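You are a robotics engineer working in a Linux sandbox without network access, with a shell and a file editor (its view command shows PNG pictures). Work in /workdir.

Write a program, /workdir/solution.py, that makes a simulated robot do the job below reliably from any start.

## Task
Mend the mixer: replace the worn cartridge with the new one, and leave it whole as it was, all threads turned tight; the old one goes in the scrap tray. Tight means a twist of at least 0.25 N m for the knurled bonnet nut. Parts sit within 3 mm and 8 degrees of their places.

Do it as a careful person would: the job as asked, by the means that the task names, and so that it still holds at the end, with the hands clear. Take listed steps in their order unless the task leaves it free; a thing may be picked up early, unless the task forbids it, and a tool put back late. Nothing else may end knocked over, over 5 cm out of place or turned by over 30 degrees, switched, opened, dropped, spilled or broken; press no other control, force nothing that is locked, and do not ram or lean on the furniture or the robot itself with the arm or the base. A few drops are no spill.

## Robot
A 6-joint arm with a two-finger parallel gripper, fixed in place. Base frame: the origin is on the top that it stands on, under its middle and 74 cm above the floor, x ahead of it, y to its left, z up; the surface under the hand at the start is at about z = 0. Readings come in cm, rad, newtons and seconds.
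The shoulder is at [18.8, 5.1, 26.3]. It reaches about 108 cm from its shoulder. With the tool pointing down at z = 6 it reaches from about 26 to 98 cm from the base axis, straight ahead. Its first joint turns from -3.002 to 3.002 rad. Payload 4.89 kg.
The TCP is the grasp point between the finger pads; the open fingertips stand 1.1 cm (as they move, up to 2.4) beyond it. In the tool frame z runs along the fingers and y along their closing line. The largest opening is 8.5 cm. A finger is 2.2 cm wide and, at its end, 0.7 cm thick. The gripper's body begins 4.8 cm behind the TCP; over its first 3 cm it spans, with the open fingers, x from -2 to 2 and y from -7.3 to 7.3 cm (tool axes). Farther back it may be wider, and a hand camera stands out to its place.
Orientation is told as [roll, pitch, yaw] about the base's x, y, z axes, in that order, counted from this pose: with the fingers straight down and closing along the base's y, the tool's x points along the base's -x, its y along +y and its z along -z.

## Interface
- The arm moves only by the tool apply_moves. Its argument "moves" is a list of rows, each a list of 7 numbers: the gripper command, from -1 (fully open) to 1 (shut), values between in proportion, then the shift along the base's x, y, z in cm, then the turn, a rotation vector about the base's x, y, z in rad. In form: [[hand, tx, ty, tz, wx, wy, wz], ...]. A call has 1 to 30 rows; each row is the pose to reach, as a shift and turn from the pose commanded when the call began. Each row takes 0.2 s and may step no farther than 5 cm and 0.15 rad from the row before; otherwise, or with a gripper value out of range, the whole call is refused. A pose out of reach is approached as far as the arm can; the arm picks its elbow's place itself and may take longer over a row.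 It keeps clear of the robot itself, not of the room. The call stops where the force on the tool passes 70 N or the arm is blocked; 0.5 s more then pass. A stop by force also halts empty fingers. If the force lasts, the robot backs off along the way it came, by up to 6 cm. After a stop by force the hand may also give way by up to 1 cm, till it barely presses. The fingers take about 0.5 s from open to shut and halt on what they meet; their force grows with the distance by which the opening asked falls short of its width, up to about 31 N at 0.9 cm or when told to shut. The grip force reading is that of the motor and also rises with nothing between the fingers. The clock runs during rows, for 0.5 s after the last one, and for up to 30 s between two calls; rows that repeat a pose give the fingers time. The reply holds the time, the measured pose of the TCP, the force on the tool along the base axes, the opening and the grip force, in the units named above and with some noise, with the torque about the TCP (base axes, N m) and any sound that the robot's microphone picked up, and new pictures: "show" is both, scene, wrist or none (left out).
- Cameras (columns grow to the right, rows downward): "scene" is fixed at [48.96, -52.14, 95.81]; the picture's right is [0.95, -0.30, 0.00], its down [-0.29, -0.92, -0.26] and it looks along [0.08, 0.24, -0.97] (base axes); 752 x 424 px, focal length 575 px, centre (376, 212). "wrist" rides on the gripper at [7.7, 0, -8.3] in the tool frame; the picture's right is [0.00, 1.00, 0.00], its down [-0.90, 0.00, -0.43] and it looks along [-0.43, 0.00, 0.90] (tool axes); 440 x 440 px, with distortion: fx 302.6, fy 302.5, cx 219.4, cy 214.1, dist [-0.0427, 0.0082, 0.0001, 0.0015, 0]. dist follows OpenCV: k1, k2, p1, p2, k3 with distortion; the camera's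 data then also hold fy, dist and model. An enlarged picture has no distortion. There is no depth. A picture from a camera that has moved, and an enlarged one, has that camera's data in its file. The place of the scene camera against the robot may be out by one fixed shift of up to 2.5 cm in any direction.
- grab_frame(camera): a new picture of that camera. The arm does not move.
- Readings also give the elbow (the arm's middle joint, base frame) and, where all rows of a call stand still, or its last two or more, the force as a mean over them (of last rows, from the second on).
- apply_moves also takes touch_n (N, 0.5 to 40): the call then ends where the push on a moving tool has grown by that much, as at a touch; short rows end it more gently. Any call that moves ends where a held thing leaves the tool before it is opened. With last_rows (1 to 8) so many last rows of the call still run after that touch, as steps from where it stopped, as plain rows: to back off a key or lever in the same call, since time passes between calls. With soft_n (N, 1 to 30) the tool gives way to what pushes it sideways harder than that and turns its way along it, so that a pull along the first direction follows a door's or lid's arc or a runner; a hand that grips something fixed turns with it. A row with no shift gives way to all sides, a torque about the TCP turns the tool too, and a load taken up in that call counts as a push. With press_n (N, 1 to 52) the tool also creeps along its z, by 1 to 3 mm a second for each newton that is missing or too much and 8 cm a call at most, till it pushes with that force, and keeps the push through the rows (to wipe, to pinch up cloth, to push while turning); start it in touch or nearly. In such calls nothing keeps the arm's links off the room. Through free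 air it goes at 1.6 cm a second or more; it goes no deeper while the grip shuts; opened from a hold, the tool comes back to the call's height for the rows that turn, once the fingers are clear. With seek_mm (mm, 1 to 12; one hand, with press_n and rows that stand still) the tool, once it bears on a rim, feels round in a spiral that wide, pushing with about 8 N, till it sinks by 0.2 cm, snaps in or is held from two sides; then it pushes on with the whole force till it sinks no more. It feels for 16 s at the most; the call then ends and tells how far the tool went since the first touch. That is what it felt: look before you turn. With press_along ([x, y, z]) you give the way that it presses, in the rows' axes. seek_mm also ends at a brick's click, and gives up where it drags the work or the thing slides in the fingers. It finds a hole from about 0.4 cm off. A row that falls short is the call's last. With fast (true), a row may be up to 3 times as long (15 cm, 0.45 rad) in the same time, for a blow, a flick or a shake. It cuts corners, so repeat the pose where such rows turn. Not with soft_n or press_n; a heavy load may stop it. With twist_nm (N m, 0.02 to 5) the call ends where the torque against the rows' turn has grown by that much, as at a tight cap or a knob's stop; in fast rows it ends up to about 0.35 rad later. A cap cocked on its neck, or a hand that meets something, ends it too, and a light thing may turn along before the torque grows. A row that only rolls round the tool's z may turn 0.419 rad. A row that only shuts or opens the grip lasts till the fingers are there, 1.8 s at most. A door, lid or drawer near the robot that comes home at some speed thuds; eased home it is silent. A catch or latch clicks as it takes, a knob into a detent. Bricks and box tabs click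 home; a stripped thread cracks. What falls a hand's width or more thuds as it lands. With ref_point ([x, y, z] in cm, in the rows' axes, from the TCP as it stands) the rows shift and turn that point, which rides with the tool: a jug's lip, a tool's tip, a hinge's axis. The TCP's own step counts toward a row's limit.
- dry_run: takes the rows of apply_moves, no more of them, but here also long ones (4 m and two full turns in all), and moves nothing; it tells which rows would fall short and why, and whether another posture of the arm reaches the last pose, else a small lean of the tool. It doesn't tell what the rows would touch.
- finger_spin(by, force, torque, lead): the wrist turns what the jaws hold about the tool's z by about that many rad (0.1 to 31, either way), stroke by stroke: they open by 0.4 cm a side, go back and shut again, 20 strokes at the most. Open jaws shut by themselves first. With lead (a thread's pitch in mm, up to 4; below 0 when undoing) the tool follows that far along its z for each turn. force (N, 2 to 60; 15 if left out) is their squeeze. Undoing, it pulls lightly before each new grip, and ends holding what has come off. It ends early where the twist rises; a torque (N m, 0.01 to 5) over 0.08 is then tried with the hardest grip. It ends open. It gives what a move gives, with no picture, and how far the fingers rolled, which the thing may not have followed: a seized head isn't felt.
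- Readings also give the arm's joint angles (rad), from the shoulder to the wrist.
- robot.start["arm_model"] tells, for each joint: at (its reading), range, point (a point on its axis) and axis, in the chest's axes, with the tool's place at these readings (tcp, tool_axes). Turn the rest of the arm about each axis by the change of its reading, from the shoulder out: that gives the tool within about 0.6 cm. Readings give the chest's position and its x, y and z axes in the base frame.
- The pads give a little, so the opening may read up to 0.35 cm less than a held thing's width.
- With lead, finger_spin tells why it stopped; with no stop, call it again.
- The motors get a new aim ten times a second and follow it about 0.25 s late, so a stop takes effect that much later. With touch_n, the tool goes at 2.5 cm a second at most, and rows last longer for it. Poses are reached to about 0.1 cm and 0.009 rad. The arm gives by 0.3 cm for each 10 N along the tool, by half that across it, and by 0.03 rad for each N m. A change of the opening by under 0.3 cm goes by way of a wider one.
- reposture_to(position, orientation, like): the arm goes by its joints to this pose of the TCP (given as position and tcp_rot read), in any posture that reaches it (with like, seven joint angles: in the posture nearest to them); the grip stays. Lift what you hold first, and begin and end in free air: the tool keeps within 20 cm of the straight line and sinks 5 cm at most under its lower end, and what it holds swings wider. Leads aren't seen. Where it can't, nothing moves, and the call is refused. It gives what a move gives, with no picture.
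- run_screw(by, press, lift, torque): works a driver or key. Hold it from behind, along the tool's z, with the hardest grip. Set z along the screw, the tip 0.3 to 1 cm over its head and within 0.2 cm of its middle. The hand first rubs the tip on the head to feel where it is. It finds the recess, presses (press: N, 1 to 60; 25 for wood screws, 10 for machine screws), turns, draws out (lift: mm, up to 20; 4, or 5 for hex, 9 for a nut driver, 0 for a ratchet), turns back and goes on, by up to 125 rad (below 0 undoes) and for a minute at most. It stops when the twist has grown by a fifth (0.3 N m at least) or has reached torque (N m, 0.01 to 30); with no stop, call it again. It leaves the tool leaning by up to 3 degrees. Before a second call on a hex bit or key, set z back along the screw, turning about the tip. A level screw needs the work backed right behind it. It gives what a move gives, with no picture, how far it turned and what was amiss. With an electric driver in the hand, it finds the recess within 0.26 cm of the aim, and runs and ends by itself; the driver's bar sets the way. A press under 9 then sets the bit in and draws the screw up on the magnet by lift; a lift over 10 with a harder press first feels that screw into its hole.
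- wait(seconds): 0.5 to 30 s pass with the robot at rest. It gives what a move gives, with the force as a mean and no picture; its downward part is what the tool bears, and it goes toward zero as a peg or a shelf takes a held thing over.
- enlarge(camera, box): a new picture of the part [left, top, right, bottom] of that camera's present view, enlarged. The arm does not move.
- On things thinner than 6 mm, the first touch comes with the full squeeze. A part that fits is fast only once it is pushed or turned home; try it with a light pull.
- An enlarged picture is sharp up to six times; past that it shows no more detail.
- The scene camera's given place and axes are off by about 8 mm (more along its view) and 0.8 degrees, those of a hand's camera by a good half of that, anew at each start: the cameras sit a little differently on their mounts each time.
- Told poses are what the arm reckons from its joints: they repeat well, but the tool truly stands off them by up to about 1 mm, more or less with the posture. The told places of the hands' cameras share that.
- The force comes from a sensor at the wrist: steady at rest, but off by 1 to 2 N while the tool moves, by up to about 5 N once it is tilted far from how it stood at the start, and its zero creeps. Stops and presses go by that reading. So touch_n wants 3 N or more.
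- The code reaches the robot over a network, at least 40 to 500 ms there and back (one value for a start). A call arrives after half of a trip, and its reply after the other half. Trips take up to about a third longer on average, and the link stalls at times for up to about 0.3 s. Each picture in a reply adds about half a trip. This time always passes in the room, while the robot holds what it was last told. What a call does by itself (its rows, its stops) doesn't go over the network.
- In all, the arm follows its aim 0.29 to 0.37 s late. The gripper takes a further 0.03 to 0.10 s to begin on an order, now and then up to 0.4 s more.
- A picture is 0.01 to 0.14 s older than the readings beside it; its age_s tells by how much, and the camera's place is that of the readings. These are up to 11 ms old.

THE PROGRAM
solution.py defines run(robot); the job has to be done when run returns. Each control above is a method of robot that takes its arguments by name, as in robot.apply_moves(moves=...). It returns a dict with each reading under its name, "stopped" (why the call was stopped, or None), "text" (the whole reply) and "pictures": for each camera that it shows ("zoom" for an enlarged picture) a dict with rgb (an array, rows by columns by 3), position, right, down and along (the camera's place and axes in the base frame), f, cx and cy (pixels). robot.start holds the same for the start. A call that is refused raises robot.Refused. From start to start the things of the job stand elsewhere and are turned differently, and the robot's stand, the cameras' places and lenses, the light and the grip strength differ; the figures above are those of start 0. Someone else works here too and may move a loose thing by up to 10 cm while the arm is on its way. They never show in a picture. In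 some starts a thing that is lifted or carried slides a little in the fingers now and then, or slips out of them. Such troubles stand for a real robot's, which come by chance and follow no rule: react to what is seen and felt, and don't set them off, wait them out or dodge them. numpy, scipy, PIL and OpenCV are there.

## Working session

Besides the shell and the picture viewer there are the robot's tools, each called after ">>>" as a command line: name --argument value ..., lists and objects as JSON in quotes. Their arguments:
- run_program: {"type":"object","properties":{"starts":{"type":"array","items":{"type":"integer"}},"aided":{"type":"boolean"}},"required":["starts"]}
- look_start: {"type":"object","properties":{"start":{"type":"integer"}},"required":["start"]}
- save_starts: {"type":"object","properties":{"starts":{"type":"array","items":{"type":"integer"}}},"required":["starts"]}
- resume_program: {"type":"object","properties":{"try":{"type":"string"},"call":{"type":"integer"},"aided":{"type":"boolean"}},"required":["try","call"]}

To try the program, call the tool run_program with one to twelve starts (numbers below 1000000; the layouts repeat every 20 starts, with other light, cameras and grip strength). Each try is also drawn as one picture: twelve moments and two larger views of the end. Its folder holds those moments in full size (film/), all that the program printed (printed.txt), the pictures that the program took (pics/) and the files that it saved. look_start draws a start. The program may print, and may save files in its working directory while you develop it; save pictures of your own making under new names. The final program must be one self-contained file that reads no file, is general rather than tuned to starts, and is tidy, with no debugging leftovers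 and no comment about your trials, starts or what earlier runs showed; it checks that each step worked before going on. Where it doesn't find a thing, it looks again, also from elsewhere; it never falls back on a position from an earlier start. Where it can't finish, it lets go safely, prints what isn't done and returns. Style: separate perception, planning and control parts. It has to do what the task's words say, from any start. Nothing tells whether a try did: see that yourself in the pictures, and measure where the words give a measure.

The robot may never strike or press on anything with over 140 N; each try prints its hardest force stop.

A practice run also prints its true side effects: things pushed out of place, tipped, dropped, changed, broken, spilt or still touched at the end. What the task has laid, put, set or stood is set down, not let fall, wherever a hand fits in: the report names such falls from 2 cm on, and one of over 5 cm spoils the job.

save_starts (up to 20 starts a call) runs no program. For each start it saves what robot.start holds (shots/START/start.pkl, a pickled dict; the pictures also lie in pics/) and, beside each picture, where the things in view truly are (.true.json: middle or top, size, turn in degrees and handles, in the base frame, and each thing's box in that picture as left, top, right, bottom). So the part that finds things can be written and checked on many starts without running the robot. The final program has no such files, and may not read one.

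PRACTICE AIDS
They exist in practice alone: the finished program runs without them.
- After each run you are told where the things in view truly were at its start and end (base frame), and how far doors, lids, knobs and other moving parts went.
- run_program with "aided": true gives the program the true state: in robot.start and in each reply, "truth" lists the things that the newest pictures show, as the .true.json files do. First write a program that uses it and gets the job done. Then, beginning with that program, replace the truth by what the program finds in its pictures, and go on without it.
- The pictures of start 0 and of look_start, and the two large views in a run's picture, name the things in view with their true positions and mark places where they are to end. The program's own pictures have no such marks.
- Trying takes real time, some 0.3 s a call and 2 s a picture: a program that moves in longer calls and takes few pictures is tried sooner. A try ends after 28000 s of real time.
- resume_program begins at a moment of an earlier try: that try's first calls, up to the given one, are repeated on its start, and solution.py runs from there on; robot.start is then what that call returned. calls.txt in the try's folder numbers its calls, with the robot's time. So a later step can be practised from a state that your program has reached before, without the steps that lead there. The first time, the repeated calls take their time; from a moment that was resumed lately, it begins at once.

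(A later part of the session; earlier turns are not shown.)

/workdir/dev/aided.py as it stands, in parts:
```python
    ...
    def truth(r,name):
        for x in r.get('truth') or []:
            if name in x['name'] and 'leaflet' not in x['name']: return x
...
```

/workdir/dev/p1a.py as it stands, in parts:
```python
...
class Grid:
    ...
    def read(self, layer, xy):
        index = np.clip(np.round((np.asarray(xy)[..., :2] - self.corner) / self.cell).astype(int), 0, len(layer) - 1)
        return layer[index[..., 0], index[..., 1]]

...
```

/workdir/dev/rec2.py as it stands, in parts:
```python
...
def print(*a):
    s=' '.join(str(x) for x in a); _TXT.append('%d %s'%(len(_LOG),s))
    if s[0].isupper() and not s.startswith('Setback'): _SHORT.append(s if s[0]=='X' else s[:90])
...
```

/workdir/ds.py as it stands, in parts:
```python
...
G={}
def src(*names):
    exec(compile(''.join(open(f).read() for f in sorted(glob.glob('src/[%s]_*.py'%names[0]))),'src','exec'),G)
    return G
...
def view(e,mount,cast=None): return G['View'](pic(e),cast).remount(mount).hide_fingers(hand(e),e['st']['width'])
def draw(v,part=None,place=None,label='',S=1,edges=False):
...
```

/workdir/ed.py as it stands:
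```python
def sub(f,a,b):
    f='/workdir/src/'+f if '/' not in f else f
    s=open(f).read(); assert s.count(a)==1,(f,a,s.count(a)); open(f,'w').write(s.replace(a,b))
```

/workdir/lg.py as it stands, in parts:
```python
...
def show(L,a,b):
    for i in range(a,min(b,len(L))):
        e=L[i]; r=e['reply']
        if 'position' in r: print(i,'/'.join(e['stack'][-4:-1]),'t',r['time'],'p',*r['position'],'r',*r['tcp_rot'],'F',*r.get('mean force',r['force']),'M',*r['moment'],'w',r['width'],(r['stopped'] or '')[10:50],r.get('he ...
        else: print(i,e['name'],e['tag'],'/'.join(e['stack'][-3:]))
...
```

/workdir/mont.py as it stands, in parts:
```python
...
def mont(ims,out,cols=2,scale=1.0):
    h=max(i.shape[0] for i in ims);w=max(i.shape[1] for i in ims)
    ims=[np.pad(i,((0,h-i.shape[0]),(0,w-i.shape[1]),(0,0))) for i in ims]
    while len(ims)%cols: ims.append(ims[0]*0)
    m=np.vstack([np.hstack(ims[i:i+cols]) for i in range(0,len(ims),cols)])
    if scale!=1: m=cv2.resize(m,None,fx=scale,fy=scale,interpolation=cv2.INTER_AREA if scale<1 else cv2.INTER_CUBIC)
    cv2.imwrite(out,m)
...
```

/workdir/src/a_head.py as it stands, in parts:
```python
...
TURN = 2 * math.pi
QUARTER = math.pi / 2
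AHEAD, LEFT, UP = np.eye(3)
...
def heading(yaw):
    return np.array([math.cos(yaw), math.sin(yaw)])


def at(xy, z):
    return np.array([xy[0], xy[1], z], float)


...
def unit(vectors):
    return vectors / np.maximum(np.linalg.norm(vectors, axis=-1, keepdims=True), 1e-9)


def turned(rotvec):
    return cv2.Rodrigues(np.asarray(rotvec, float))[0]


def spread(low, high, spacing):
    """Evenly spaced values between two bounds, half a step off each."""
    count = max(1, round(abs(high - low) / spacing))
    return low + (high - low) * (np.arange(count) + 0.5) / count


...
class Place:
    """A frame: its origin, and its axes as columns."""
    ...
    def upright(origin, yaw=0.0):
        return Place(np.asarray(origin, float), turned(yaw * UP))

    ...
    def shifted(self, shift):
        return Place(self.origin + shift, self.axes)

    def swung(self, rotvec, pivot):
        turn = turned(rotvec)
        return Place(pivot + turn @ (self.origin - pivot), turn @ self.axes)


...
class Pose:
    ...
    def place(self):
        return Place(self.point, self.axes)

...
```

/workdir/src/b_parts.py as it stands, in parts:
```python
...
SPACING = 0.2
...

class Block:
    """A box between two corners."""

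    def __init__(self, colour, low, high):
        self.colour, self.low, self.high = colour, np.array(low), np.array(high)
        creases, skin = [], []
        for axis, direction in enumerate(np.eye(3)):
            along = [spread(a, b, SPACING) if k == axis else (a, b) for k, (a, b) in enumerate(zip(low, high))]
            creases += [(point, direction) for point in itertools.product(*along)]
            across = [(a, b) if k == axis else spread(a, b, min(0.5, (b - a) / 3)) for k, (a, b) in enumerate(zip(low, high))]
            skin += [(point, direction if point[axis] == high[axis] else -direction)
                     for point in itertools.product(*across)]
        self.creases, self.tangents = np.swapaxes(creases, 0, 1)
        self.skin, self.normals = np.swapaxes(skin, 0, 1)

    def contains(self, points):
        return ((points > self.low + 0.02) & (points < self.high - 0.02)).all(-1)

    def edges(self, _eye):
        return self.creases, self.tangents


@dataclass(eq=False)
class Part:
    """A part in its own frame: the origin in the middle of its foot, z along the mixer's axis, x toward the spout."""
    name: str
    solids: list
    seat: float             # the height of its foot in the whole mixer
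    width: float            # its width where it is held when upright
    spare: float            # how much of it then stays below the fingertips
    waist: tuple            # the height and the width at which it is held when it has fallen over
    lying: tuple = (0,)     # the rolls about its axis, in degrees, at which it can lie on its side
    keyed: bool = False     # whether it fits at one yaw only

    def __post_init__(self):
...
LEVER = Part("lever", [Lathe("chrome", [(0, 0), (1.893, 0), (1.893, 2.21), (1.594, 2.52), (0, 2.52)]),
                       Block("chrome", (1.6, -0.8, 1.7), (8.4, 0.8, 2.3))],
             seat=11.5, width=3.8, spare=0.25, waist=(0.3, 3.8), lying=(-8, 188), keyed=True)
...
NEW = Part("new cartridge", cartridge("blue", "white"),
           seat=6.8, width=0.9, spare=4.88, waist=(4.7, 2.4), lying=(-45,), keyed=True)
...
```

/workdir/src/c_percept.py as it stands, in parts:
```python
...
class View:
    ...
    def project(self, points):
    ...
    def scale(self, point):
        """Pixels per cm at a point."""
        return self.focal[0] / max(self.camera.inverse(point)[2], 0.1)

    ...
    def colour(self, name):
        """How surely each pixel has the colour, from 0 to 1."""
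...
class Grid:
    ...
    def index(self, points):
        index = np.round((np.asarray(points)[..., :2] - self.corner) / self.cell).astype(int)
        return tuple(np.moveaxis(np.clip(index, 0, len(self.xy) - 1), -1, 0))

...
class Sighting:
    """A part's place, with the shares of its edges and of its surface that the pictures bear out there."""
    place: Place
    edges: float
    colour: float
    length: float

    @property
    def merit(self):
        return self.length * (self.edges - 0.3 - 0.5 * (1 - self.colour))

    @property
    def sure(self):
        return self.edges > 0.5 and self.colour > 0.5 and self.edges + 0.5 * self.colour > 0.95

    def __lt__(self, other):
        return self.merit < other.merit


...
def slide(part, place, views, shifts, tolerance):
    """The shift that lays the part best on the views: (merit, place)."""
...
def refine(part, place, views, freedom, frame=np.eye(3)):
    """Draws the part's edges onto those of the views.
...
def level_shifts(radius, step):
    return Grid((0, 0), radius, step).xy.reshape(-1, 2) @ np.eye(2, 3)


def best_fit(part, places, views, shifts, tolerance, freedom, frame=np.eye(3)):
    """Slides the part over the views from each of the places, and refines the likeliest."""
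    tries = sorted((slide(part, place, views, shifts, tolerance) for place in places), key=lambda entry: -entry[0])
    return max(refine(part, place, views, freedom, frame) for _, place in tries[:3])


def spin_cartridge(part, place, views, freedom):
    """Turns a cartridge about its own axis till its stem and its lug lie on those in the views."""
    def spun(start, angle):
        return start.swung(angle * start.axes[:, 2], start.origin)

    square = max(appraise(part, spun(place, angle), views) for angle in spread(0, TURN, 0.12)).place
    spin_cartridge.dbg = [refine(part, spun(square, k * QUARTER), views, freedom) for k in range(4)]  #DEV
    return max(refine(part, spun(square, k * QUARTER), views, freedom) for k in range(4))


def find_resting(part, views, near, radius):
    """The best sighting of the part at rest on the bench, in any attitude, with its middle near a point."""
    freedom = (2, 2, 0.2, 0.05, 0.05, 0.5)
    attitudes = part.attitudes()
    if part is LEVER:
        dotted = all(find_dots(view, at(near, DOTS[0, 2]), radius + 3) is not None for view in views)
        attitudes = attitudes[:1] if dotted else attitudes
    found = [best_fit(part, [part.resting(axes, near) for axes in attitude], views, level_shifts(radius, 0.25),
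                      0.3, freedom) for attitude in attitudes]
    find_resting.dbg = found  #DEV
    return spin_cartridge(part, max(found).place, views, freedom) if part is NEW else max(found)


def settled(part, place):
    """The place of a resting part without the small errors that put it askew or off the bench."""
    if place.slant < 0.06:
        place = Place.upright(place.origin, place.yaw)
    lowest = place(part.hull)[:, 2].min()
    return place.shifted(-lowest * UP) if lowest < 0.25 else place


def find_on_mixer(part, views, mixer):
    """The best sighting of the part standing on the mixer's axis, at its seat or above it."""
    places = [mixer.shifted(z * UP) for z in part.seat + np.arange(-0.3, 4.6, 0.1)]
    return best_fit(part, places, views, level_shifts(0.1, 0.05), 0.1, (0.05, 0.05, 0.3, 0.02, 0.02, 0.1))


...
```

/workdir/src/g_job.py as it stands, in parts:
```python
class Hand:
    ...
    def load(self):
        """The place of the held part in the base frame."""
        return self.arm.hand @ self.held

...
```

```bash
cd /workdir && cat >> ds.py <<'E'
_C={}
def run(n):
    if n not in _C: _C[n]=load(glob.glob('runs/*'+n)[-1])
    return _C[n]
def case(n,i,k=-1):
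    """views and the logged sighting of trace line i"""
    L=run(n); S=L[0]['state']; d=L[i-1]['dbg'][k]
    es=[e for e in L[:i] if e['name']=='enlarge'][-d['n']:]
    part=next(G[p] for p in ('LEVER','DOME','NUT','WORN','NEW') if G[p].name==d['part'])
    return part,G['Place'](d['origin'],d['axes']),[view(e,S['mount'],S['cast']) for e in es]
E
python - <<'E'
from ds import *
src('a-e')
ims=[]
for n,i in (('56',598),('56',626),('59',495),('59',530),('56',855),('59',457)):
    try: p,pl,vs=case('014_start'+n,i)
    except Exception as e: print(n,i,e); continue
    ims+=[draw(v,p,pl,'%s:%d'%(n,i)) for v in vs]
mont(ims,'v/a.png',4)
L=run('014_start59'); show(L,501,504); show(L,510,516)
L=run('014_start55'); show(L,383,391); show(L,474,482); show(L,548,556)
E
grep -n 'rest lever' runs/014_start59/trace.txt
```

```text
59 457 'dbg'
501 dry_run  <genexpr>/within_reach/would_arrive
502 try_move/glide/_send t 887.9 p 21.35 -38.02 6.64 r 0.002 -0.349 -0.703 F -0.6 0.2 -1.1 M -0.07 -0.05 -0.03 w 5.59  
503 try_move/glide/_send t 890.5 p 21.35 -38.0 3.73 r 0.002 -0.349 -0.703 F -0.5 0.6 -1.1 M -0.12 -0.06 -0.05 w 5.59  row 9: the force on the tool changed by 
510 dry_run  <genexpr>/within_reach/would_arrive
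511 try_move/glide/_send t 904.9 p 21.36 -37.98 6.6 r -0.002 -0.347 -0.702 F -0.4 0.3 -0.6 M -0.06 -0.03 -0.03 w 5.59  
512 try_move/glide/_send t 907.5 p 21.37 -38.0 3.29 r -0.002 -0.347 -0.7 F -0.3 0.2 0.1 M -0.07 -0.06 -0.04 w 5.59  
513 squeeze/fingers/_send t 909.1 p 21.35 -37.99 3.33 r 0.0 -0.346 -0.7 F -0.5 0.24 0.79 M -0.1 -0.07 -0.03 w 3.76  
514 try_move/glide/_send t 910.5 p 21.37 -37.93 4.77 r -0.002 -0.347 -0.7 F -0.6 0.1 -2.3 M -0.07 -0.08 -0.02 w 3.76  
515 dry_run  <genexpr>/within_reach/would_arrive
383 dry_run  <genexpr>/within_reach/would_arrive
384 try_move/glide/_send t 723.7 p 22.88 -22.81 5.54 r 0.005 -0.702 -2.752 F -1.7 1.7 -1.3 M -0.18 -0.06 0.2 w 6.89  
385 try_move/glide/_send t 726.0 p 22.88 -22.81 2.82 r 0.003 -0.7 -2.751 F -1.9 1.4 -2.0 M -0.19 -0.04 0.19 w 6.89  
386 squeeze/fingers/_send t 727.3 p 22.88 -22.8 2.83 r 0.003 -0.7 -2.751 F -1.58 1.81 -1.26 M -0.2 -0.02 0.2 w 5.16  
387 try_move/glide/_send t 728.8 p 22.87 -22.8 4.31 r 0.003 -0.698 -2.75 F -1.8 2.2 -2.8 M -0.27 -0.01 0.25 w 5.16  
388 dry_run  <genexpr>/within_reach/would_arrive
389 try_move/glide/_send t 731.5 p 22.85 -22.82 14.2 r 0.007 -0.698 -2.751 F -1.9 1.8 -1.9 M -0.24 -0.05 0.22 w 3.67  row 7: the held thing left the tool; th 
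390 travel/move/try_move t 733.8 p 22.85 -22.82 14.17 r 0.007 -0.696 -2.751 F -1.9 1.67 -1.74 M -0.25 -0.05 0.23 w 3.67  
474 try_move/glide/_send t 884.3 p 35.22 -50.34 5.63 r 0.004 -0.701 3.14 F -1.1 0.9 -1.9 M -0.05 0.05 0.07 w 6.91  
475 try_move/glide/_send t 886.9 p 35.22 -50.38 2.74 r 0.002 -0.7 3.14 F -1.3 0.2 -1.3 M 0.01 -0.02 0.01 w 6.91  
476 squeeze/fingers/_send t 888.2 p 35.23 -50.38 2.74 r 0.002 -0.7 3.14 F -0.95 0.77 -1.15 M -0.01 -0.02 0.03 w 5.21  
477 try_move/glide/_send t 889.7 p 35.2 -50.35 4.24 r 0.002 -0.7 3.14 F -1.0 0.5 -2.4 M -0.02 0.05 0.04 w 5.21  
478 dry_run  <genexpr>/within_reach/would_arrive
479 try_move/glide/_send t 893.1 p 35.21 -50.29 22.66 r 0.002 -0.7 3.14 F -1.5 1.0 -2.5 M -0.06 0.02 0.08 w 5.21  
480 try_move/glide/_send t 895.7 p 36.93 -50.12 22.61 r -0.007 -0.155 -2.248 F -0.9 0.8 -0.9 M -0.13 -0.09 0.02 w 3.72  row 10: the held thing left the tool; t thud
481 travel/move/try_move t 898.0 p 36.94 -50.11 22.6 r -0.007 -0.157 -2.25 F -1.13 0.55 -1.04 M -0.05 -0.13 0.02 w 3.72  
548 enlarge  near/_close_ups/close_up
549 dry_run  <genexpr>/within_reach/would_arrive
550 try_move/glide/_send t 1006.2 p 31.24 -35.39 4.94 r -0.003 0.0 -1.377 F -0.6 -0.1 0.5 M 0.0 -0.07 0.01 w 5.64  
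551 try_move/glide/_send t 1008.3 p 31.28 -35.43 2.54 r -0.003 0.0 -1.377 F -0.7 0.7 0.0 M -0.12 -0.08 0.0 w 5.64  
552 squeeze/fingers/_send t 1009.6 p 31.27 -35.41 2.55 r -0.003 0.0 -1.377 F -0.76 0.84 0.61 M -0.05 -0.05 0.01 w 3.79  
553 try_move/glide/_send t 1011.2 p 31.27 -35.41 4.01 r -0.003 0.0 -1.377 F -0.4 0.0 -1.6 M 0.02 -0.01 -0.01 w 3.79  
554 try_move/glide/_send t 1013.7 p 31.25 -35.43 18.81 r -0.003 -0.002 -1.377 F -0.6 0.0 -0.1 M -0.02 -0.07 -0.02 w 3.65  thud
555 travel/move/try_move t 1016.0 p 31.25 -35.43 18.77 r -0.003 0.0 -1.377 F -0.63 0.36 -0.23 M -0.12 -0.06 -0.01 w 2.45  
62:401 rest lever [ 31.75 -39.52   2.53] yaw 99.5 sl 179.3 e0.36 c0.51 UNSURE OFF 3.4 true [30.5, -33.0, 1.3] tilt 0
64:415 rest lever [ 3.002e+01 -2.979e+01 -3.000e-02] yaw -79.7 sl 0.2 e0.74 c0.96  
72:443 rest lever [ 41.14 -25.74   2.52] yaw -81.3 sl 179.7 e0.32 c0.92 UNSURE OFF 14.2 true [32.4, -18.2, 1.3] tilt 180
74:458 rest lever [ 32.15 -21.4    2.39] yaw 85.5 sl 179.5 e0.59 c0.98  
77:481 rest lever [ 22.62 -37.71   1.89] yaw 47.8 sl 89.6 e0.37 c0.76 UNSURE OFF 1.0 true [23.1, -35.2, 1.5] tilt 90
84:495 rest lever [ 21.95 -38.53   1.91] yaw 47.4 sl 90.3 e0.45 c0.87 UNSURE 
85:501 rest lever [ 21.96 -38.52   1.86] yaw 49.5 sl 90.3 e0.60 c0.99  
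88:510 rest lever [ 21.97 -38.53   1.84] yaw 49.7 sl 90.3 e0.62 c0.98  
91:530 rest lever [ 27.72 -38.56   0.  ] yaw 38.0 sl 0.7 e0.37 c0.88 UNSURE OFF 0.4 true [30.6, -36.4, 1.3] tilt 0
93:544 rest lever [ 28.   -38.42  -0.07] yaw 37.0 sl 0.6 e0.67 c0.96  
```

View /workdir/v/a.png

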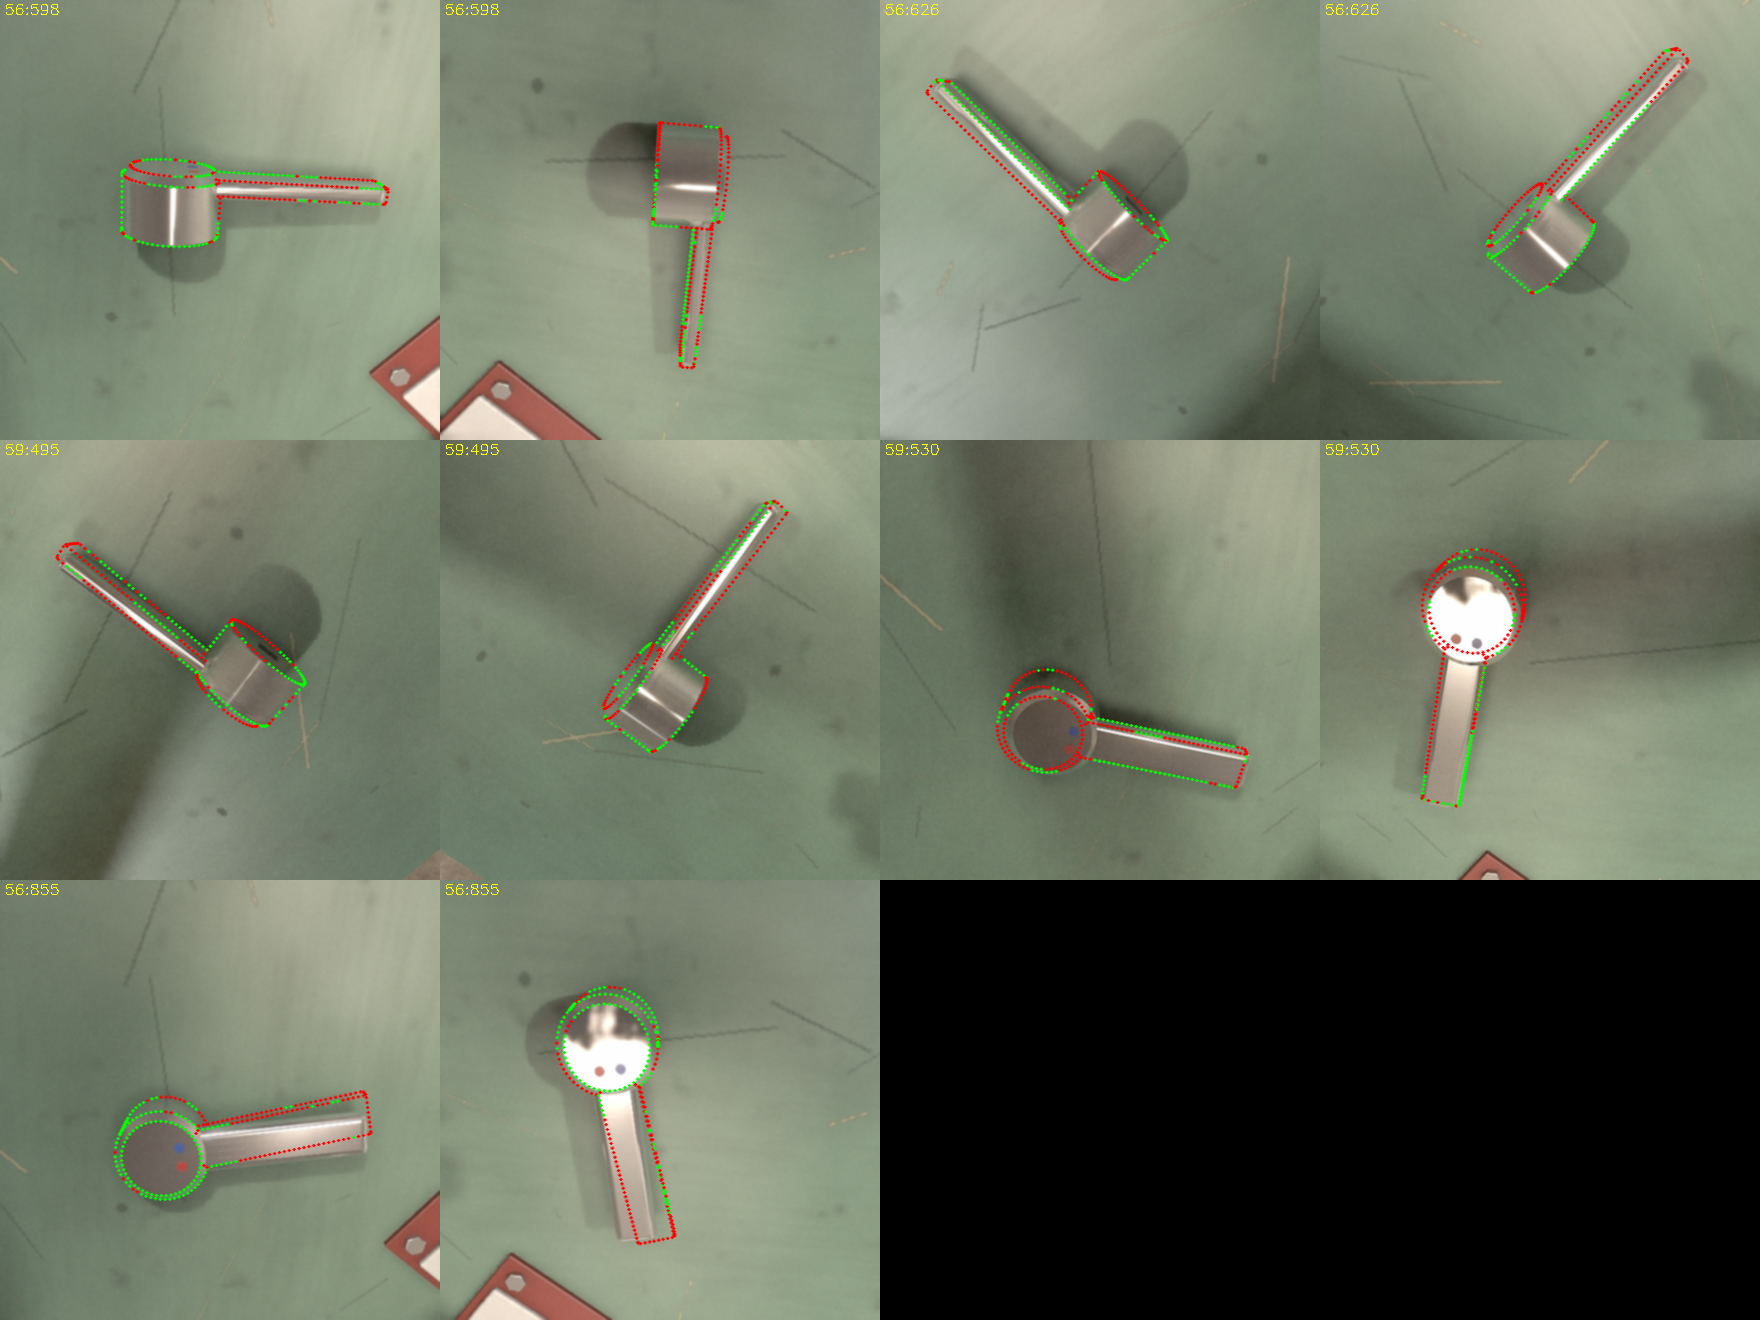

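```bash
cd /workdir && python - <<'E'
from ed import sub
s=open('src/b_parts.py').read()
a=s.index('class Block:'); b=s.index('@dataclass(eq=False)\nclass Part')
s=s[:a]+'''class Block:
    """A box between two corners, with its edges rounded by a radius."""

    def __init__(self, colour, low, high, rounding=0.0):
        self.colour, self.low, self.high, self.rounding = colour, np.array(low), np.array(high), rounding
        creases, skin = [], []
        for axis, direction in enumerate(np.eye(3)):
            along = [spread(a, b, SPACING) if k == axis else (a, b) for k, (a, b) in enumerate(zip(low, high))]
            creases += [(point, direction, self._face(point, axis - 1), self._face(point, axis - 2))
                        for point in itertools.product(*along)]
            across = [(a, b) if k == axis else spread(a, b, min(0.5, (b - a) / 3))
                      for k, (a, b) in enumerate(zip(low, high))]
            skin += [(point, self._face(point, axis)) for point in itertools.product(*across)]
        self.creases, self.tangents, self.before, self.after = np.swapaxes(creases, 0, 1)
        self.skin, self.normals = np.swapaxes(skin, 0, 1)

    def _face(self, point, axis):
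        return np.eye(3)[axis] * (1 if point[axis] == self.high[axis] else -1)

    def contains(self, points):
        inset = 0.02 + 0.45 * self.rounding
        return ((points > self.low + inset) & (points < self.high - inset)).all(-1)

    def edges(self, eye):
        """Points and tangents of the edges. A rounded one shows only where the surface turns away from the eye."""
        if not self.rounding:
            return self.creases, self.tangents
        before, after = (((eye - self.creases) * face).sum(1, keepdims=True) for face in (self.before, self.after))
        grazing = unit(np.abs(after) * self.before + np.abs(before) * self.after)
        points, shown = self.creases + self.rounding * (grazing - self.before - self.after), (before * after < 0).ravel()
        return points[shown], self.tangents[shown]


'''+s[b:]
s=s.replace('Block("chrome", (1.6, -0.8, 1.7), (8.4, 0.8, 2.3))','Block("chrome", (1.4, -0.8, 1.7), (8.4, 0.8, 2.3), 0.2)')
open('src/b_parts.py','w').write(s)
sub('c_percept.py','''    tries = sorted((slide(part, place, views, shifts, tolerance) for place in places), key=lambda entry: -entry[0])
    return max(refine(part, place, views, freedom, frame) for _, place in tries[:3])
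''','''    tries = sorted((slide(part, place, views, shifts, tolerance) for place in places), key=lambda entry: -entry[0])
    return max(refine(part, place, views, freedom, frame) for _, place in tries[:3])


def polish(part, sighting, views, freedom):
    """Searches finely round a sighting, since edges that run side by side can hold a fit a little off."""
    turns = [angle * axis for axis, free in zip(np.eye(3), freedom[3:]) if free > 0.2
             for angle in (-0.08, -0.05, -0.02, 0.02, 0.05, 0.08)]
    places = [sighting.place.swung(turn, sighting.place(part.middle)) for turn in turns]
    return max(sighting, best_fit(part, places, views, level_shifts(0.4, 0.08), 0.13, freedom))
''')
sub('c_percept.py','''    find_resting.dbg = found  #DEV
    return spin_cartridge(part, max(found).place, views, freedom) if part is NEW else max(found)
''','''    best = max(polish(part, sighting, views, freedom) for sighting in sorted(found)[-2:])
    return spin_cartridge(part, best.place, views, freedom) if part is NEW else best
''')
E
cat > tl.py <<'E'
from ds import *
src('a-e'); G['print']=lambda *a:None
cs=[]
for n,i in (('56',598),('56',626),('59',495),('59',530),('56',855),('59',458),('59',415),('59',510),('54',625)):
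    p,pl,vs=case('014_start'+n,i); s=G['find_resting'](p,vs,pl(p.middle),3.); cs.append((s.place,vs)); print(n,i,'%.2f %.2f'%(s.edges,s.colour),s.place.origin.round(2),round(math.degrees(s.place.yaw),1),truth(run('014_start'+n)[i-1],'lever')['yaw']-90)
for n in ('40','42','43','45'):
    L=run('013_start'+n); i=max(k for k,e in enumerate(L) if 'dbg' in e)+1
    p,pl,vs=case('013_start'+n,i); cs.append((pl,vs))
P=[.8,1.7,2.3,8.4,.2]
def score(P):
    p.solids[1]=G['Block']('chrome',(1.4,-P[0],P[1]),(P[3],P[0],P[2]),P[4])
    return np.mean([G['refine'](p,pl,vs,(.1,.1,.1,.02,.02,.05)).edges for pl,vs in cs])
for it in range(2):
  for k in range(5):
    r={}
    for d in (-.1,-.05,0,.05,.1):
        Q=list(P); Q[k]=round(P[k]+d,3); r[Q[k]]=round(score(Q),3)
    P[k]=max(r,key=r.get); print(k,{a:float(b) for a,b in r.items()})
score(P)
mont([draw(v,p,G['refine'](p,pl,vs,(.1,.1,.1,.02,.02,.05)).place) for pl,vs in [cs[k] for k in (1,5,9,10)] for v in vs],'v/a.png',4)
E
python tl.py
```

```text
56 598 0.61 0.98 [ 34.83 -28.86   1.84] 51.1 -219.0
56 626 0.54 0.92 [ 34.81 -28.85   1.96] 51.1 -219.0
59 495 0.59 0.92 [ 21.98 -38.53   1.93] 49.7 -220.0
59 530 0.62 0.89 [ 2.806e+01 -3.839e+01 -1.000e-02] 38.2 38.0
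56 855 0.68 0.90 [ 3.566e+01 -3.017e+01 -2.000e-02] 54.6 56.0
59 458 0.68 0.99 [ 32.14 -21.4    2.33] 85.1 -96.0
59 415 0.81 0.96 [ 30.02 -29.78  -0.04] -79.9 -80.0
59 510 0.60 0.98 [ 21.97 -38.53   1.81] 50.0 -220.0
54 625 0.55 0.95 [ 49.15 -15.25   1.9 ] -139.8 -230.0
0 {0.7: 0.684, 0.75: 0.691, 0.8: 0.686, 0.85: 0.675, 0.9: 0.662}
1 {1.6: 0.687, 1.65: 0.688, 1.7: 0.691, 1.75: 0.69, 1.8: 0.685}
2 {2.2: 0.671, 2.25: 0.686, 2.3: 0.691, 2.35: 0.692, 2.4: 0.683}
3 {8.3: 0.694, 8.35: 0.689, 8.4: 0.692, 8.45: 0.68, 8.5: 0.675}
4 {0.1: 0.701, 0.15: 0.698, 0.2: 0.694, 0.25: 0.69, 0.3: 0.677}
0 {0.65: 0.696, 0.7: 0.699, 0.75: 0.701, 0.8: 0.684, 0.85: 0.678}
1 {1.6: 0.696, 1.65: 0.7, 1.7: 0.701, 1.75: 0.703, 1.8: 0.706}
2 {2.25: 0.703, 2.3: 0.7, 2.35: 0.706, 2.4: 0.686, 2.45: 0.686}
3 {8.2: 0.706, 8.25: 0.705, 8.3: 0.706, 8.35: 0.707, 8.4: 0.699}
4 {0.0: 0.647, 0.05: 0.697, 0.1: 0.707, 0.15: 0.7, 0.2: 0.688}
```

View /workdir/v/a.png

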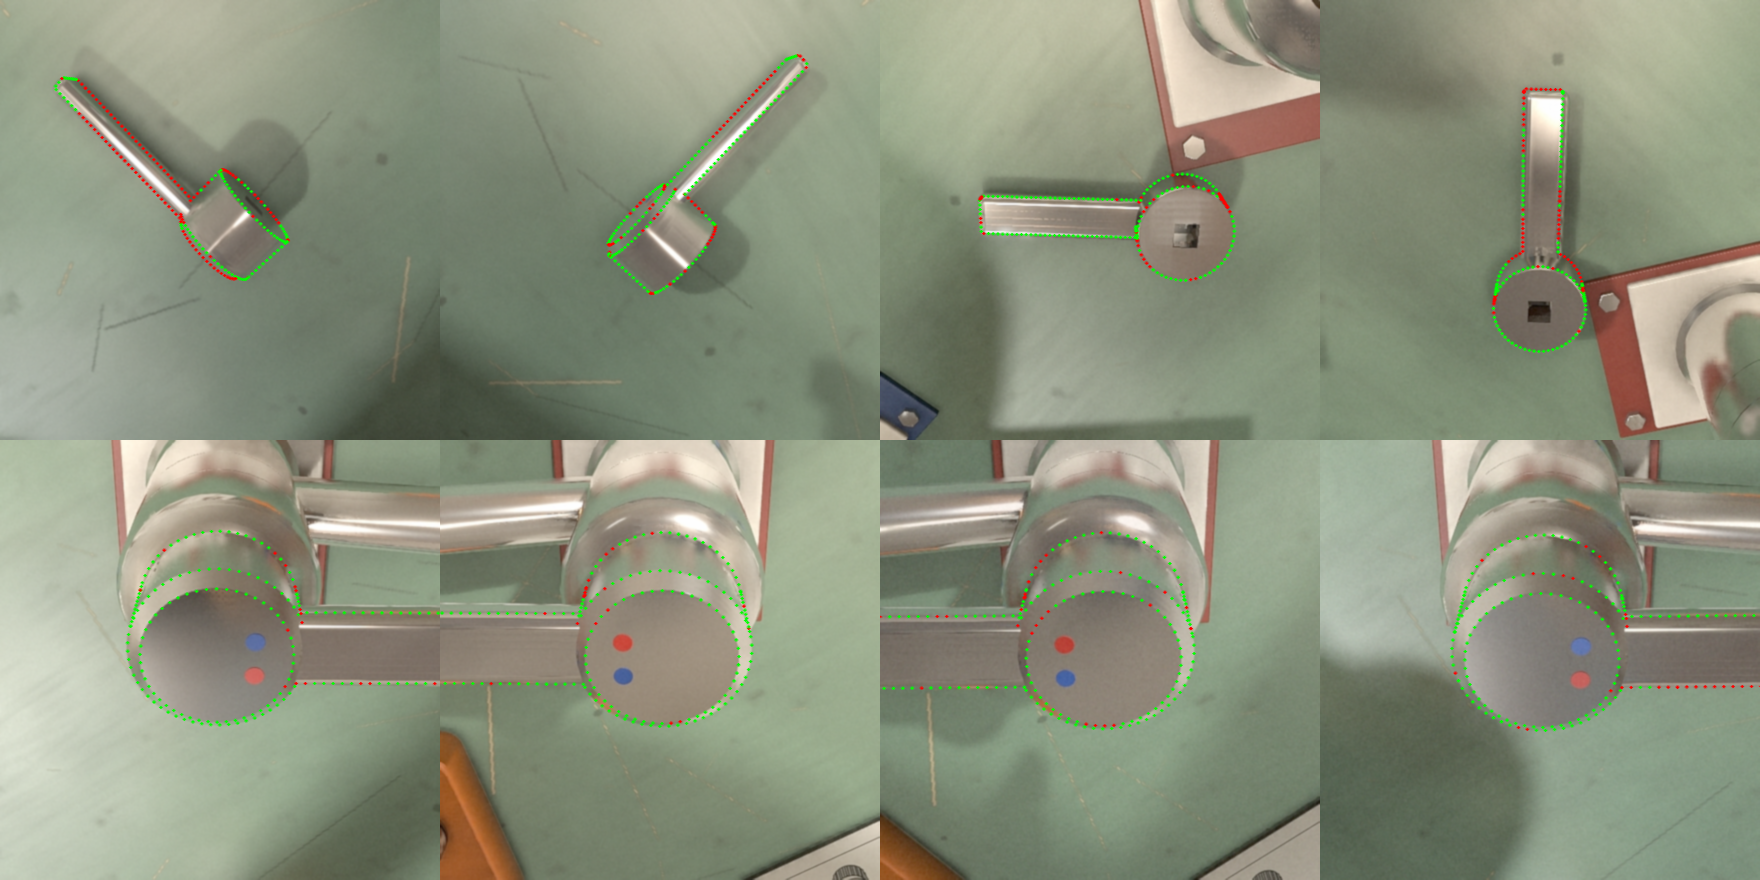

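```bash
cd /workdir && python - <<'E'
from ed import sub
sub('b_parts.py','(8.4, 0.8, 2.3), 0.2)','(8.35, 0.8, 2.3), 0.15)')
sub('c_percept.py','''def settled(part, place):''','''def openness(part, place, views):
    """The share of a band round the part that shows the bench, the plate or the tray: none does round a drawing."""
    shares = []
    for view in views:
        body = np.zeros_like(view.clear)
        for solid in part.solids:
            cv2.fillConvexPoly(body, cv2.convexHull(np.round(view.project(place(solid.creases))).astype(np.int32)), 1)
        gap = cv2.distanceTransform(1 - body, cv2.DIST_L2, 3) / view.scale(place.origin)
        ground = np.minimum(view.colour("bench") + view.colour("red") + view.colour("orange"), 1)
        shares += list(ground[(gap > 0.3) & (gap < 1.2) & (view.clear > 0)])
    return np.mean(shares) if shares else 0.0


def settled(part, place):''')
E
cat > tr2.py <<'E'
from ds import *
import sys
from multiprocessing import Pool
src('a-e'); G['print']=lambda *a:None
def job(n):
    L=run(n); out=[]
    for i,e in enumerate(L):
        for d in e.get('dbg',[]):
            if d['kind']!='rest' or d['edges']<.28 or d['colour']<.4: continue
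            p,pl,vs=case(n,i+1); t0=time.time()
            s=G['find_resting'](p,vs,np.array(e['st']['position']),3.); t=truth(e,'bonnet' if p.name=='nut' else p.name)
            if not t: continue
            off=np.linalg.norm(s.place(p.middle)-t['centre']); dt=abs(t['tilt']-math.degrees(s.place.slant))
            out.append((off<.45 and dt<5,p.name[:5],t['tilt'],n[-2:],i+1,s.edges,s.colour,G['openness'](p,s.place,vs),off,time.time()-t0))
    _C.clear(); return out
from ds import _C
with Pool(2) as P: R=sum(P.map(job,[os.path.basename(d) for d in sorted(glob.glob('runs/'+sys.argv[1]))]),[])
pickle.dump(R,open('v/rest.pkl','wb'))
f=lambda r:r[5]+.5*r[6]+.4*r[7]
for ok in (True,False):
    rr=sorted([r for r in R if r[0]==ok],key=f,reverse=not ok); print(ok,len(rr))
    for r in rr[:14]: print('  %s t%d %s:%d e%.2f c%.2f o%.2f off%.1f %.0fs'%r[1:],'=%.2f'%f(r))
E
OMP_NUM_THREADS=1 OPENBLAS_NUM_THREADS=1 timeout 570 python tr2.py '014*'
```

```text
True 96
  lever t90 59:481 e0.50 c0.95 o0.83 off0.1 6s =1.31
  lever t90 56:626 e0.53 c0.92 o0.96 off0.1 4s =1.38
  lever t90 54:625 e0.55 c0.96 o0.90 off0.2 4s =1.39
  lever t0 54:673 e0.62 c0.81 o0.91 off0.1 1s =1.39
  lever t90 56:831 e0.63 c0.86 o0.84 off0.1 6s =1.40
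  lever t90 54:648 e0.55 c0.94 o0.94 off0.1 4s =1.40
  lever t90 56:812 e0.56 c0.99 o0.86 off0.1 6s =1.41
  lever t90 56:641 e0.64 c0.87 o0.84 off0.1 4s =1.41
  lever t90 59:495 e0.54 c0.97 o0.98 off0.1 6s =1.42
  lever t90 57:57 e0.58 c0.96 o0.95 off0.2 4s =1.44
  worn  t0 54:292 e0.54 c1.00 o1.00 off0.3 2s =1.44
  lever t90 56:728 e0.56 c0.99 o0.97 off0.1 4s =1.44
  lever t90 56:717 e0.59 c1.00 o0.89 off0.0 4s =1.45
  lever t90 59:510 e0.60 c0.98 o0.88 off0.2 5s =1.45
False 39
  dome t90 57:424 e0.63 c0.92 o0.37 off398.7 1s =1.24
  dome t90 57:378 e0.49 c0.99 o0.64 off415.0 1s =1.24
  dome t90 57:372 e0.47 c0.98 o0.59 off420.7 1s =1.20
  lever t90 56:791 e0.58 c1.00 o0.27 off35.4 5s =1.19
  dome t40 56:95 e0.51 c0.75 o0.76 off34.2 1s =1.19
  dome t10 53:137 e0.45 c0.99 o0.52 off8.7 2s =1.15
  dome t40 56:136 e0.31 c0.97 o0.86 off22.2 1s =1.14
  dome t180 55:368 e0.49 c0.93 o0.41 off15.5 1s =1.12
  lever t90 56:676 e0.49 c0.98 o0.34 off40.0 4s =1.12
  dome t40 56:143 e0.50 c0.97 o0.33 off5.6 1s =1.12
  lever t0 55:562 e0.49 c0.51 o0.91 off6.2 1s =1.11
  dome t0 59:358 e0.47 c0.60 o0.83 off8.5 1s =1.10
  dome t90 57:409 e0.49 c0.96 o0.32 off413.0 1s =1.10
  lever t90 56:779 e0.49 c1.00 o0.23 off36.4 4s =1.08
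```

```bash
cd /workdir && python - <<'E'
from ed import sub
sub('c_percept.py','''    """A part's place, with the shares of its edges and of its surface that the pictures bear out there."""
    place: Place
    edges: float
    colour: float
    length: float
''','''    """A part's place, with the shares of its edges, its surface and its surroundings that the pictures bear out."""
    place: Place
    edges: float
    colour: float
    length: float
    surroundings: float = 0.8
''')
sub('c_percept.py','''        return self.edges > 0.5 and self.colour > 0.5 and self.edges + 0.5 * self.colour > 0.95
''','''        return min(self.edges, self.colour) > 0.45 and self.edges + 0.5 * self.colour + 0.4 * self.surroundings > 1.28
''')
sub('c_percept.py','''    return spin_cartridge(part, best.place, views, freedom) if part is NEW else best
''','''    if part is NEW:
        best = spin_cartridge(part, best.place, views, freedom)
    return replace(best, surroundings=openness(part, best.place, views))
''')
sub('c_percept.py','''    spin_cartridge.dbg = [refine(part, spun(square, k * QUARTER), views, freedom) for k in range(4)]  #DEV
''','')
sub('c_percept.py','''    """The best sighting of the part standing on the mixer's axis, at its seat or above it."""
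    places = [mixer.shifted(z * UP) for z in part.seat + np.arange(-0.3, 4.6, 0.1)]
    return best_fit(part, places, views, level_shifts(0.1, 0.05), 0.1, (0.05, 0.05, 0.3, 0.02, 0.02, 0.1))
''','''    """The best sighting of the part on the mixer: in its seat, or caught above it, straight or askew."""
    seat = mixer.shifted(part.seat * UP)
    straight = best_fit(part, [seat.shifted(z * UP) for z in np.arange(-0.2, 4.6, 0.1)], views,
                        level_shifts(0.1, 0.05), 0.1, (0.05, 0.05, 0.3, 0.02, 0.02, 0.1))
    if straight.sure and straight.edges > 0.62:
        return straight
    places = []
    for slant in np.arange(0, 1.6 if part is LEVER else 0.7, 0.17):
        for yaw in np.arange(0, TURN, 0.2 if part is LEVER else 0.17 / max(slant, 0.02)):
            lean = turned(slant * at(heading(yaw + QUARTER), 0))
            places.append(seat @ Place(np.zeros(3), lean @ turned(yaw * UP) if part is LEVER else lean))
    shifts = np.vstack([level_shifts(1.0, 0.25) + z * UP for z in np.arange(0, 4.1, 0.25)])
    freedom = (1, 1, 1, 0.3, 0.3, 0.3)
    askew = polish(part, best_fit(part, places, views, shifts, 0.25, freedom), views, freedom)
    if part is NEW:
        askew = spin_cartridge(part, askew.place, views, freedom)
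    return replace(askew, surroundings=0.55) if askew.edges > straight.edges + 0.08 else straight
''')
E
cat > tm.py <<'E'
from ds import *
import sys
from multiprocessing import Pool
from ds import _C
src('a-e'); G['print']=lambda *a:None
def job(n):
    L=run(n); S=L[0]['state']; out=[]
    for i,e in enumerate(L):
        for d in e.get('dbg',[]):
            if d['kind']!='mixer': continue
            if d['edges']>.66: out.append((d['part'][:5],d['edges'],d['colour'])); continue
            p,pl,vs=case(n,i+1); t0=time.time()
            s=G['find_on_mixer'](p,vs,G['Place'].upright(S['M'],S['psi'])); t=truth(e,'bonnet' if p.name=='nut' else p.name) or dict(centre=[0,0,0],tilt=-1)
            print(n[-2:],i+1,p.name,'was %.2f'%d['edges'],'e%.2f c%.2f'%(s.edges,s.colour),s.sure,'off %.2f'%np.linalg.norm(s.place(p.middle)-t['centre']),round(math.degrees(s.place.slant)),t['tilt'],'%.0fs'%(time.time()-t0),flush=True)
    _C.clear(); return out
with Pool(2) as P: R=sum(P.map(job,[os.path.basename(d) for d in sorted(glob.glob('runs/'+sys.argv[1]))]),[])
for p in sorted({r[0] for r in R}): print(p,np.percentile([r[1:] for r in R if r[0]==p],[0,50],axis=0).round(2).ravel())
E
export OMP_NUM_THREADS=1 OPENBLAS_NUM_THREADS=1; timeout 570 python tm.py '01[34]*'
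```

```text
43 304 dome was 0.60 e0.60 c0.99 True off 0.10 0 0 3s
45 293 dome was 0.64 e0.64 c0.99 True off 0.12 0 0 0s
50 122 worn cartridge was 0.37 e0.37 c0.73 False off 15.68 0 0 5s
53 94 dome was 0.50 e0.81 c1.00 True off 0.14 12 10 3s
53 185 dome was 0.59 e0.86 c1.00 True off 0.09 11 10 3s
54 511 dome was 0.65 e0.65 c0.97 True off 0.15 0 0 0s
50 215 worn cartridge was 0.41 e0.41 c0.74 False off 16.04 0 0 5s
54 534 lever was 0.14 e0.29 c0.92 False off 17.85 78 180 12s
51 38 lever was 0.15 e0.82 c1.00 True off 0.04 75 75 12s
55 362 dome was 0.48 e0.48 c0.08 False off 20.71 0 180 2s
55 543 dome was 0.65 e0.65 c0.98 True off 0.14 0 0 0s
59 153 worn cartridge was 0.52 e0.79 c0.97 True off 0.13 5 5 4s
51 120 lever was 0.18 e0.83 c1.00 True off 0.16 75 75 10s
59 431 lever was 0.14 e0.31 c0.94 False off 11.94 45 180 9s
dome [0.67 0.96 0.69 0.99]
lever [0.77 0.93 0.8  0.95]
new c [0.73 0.68 0.81 0.7 ]
nut [0.68 0.78 0.77 0.83]
worn  [0.73 1.   0.73 1.  ]
```

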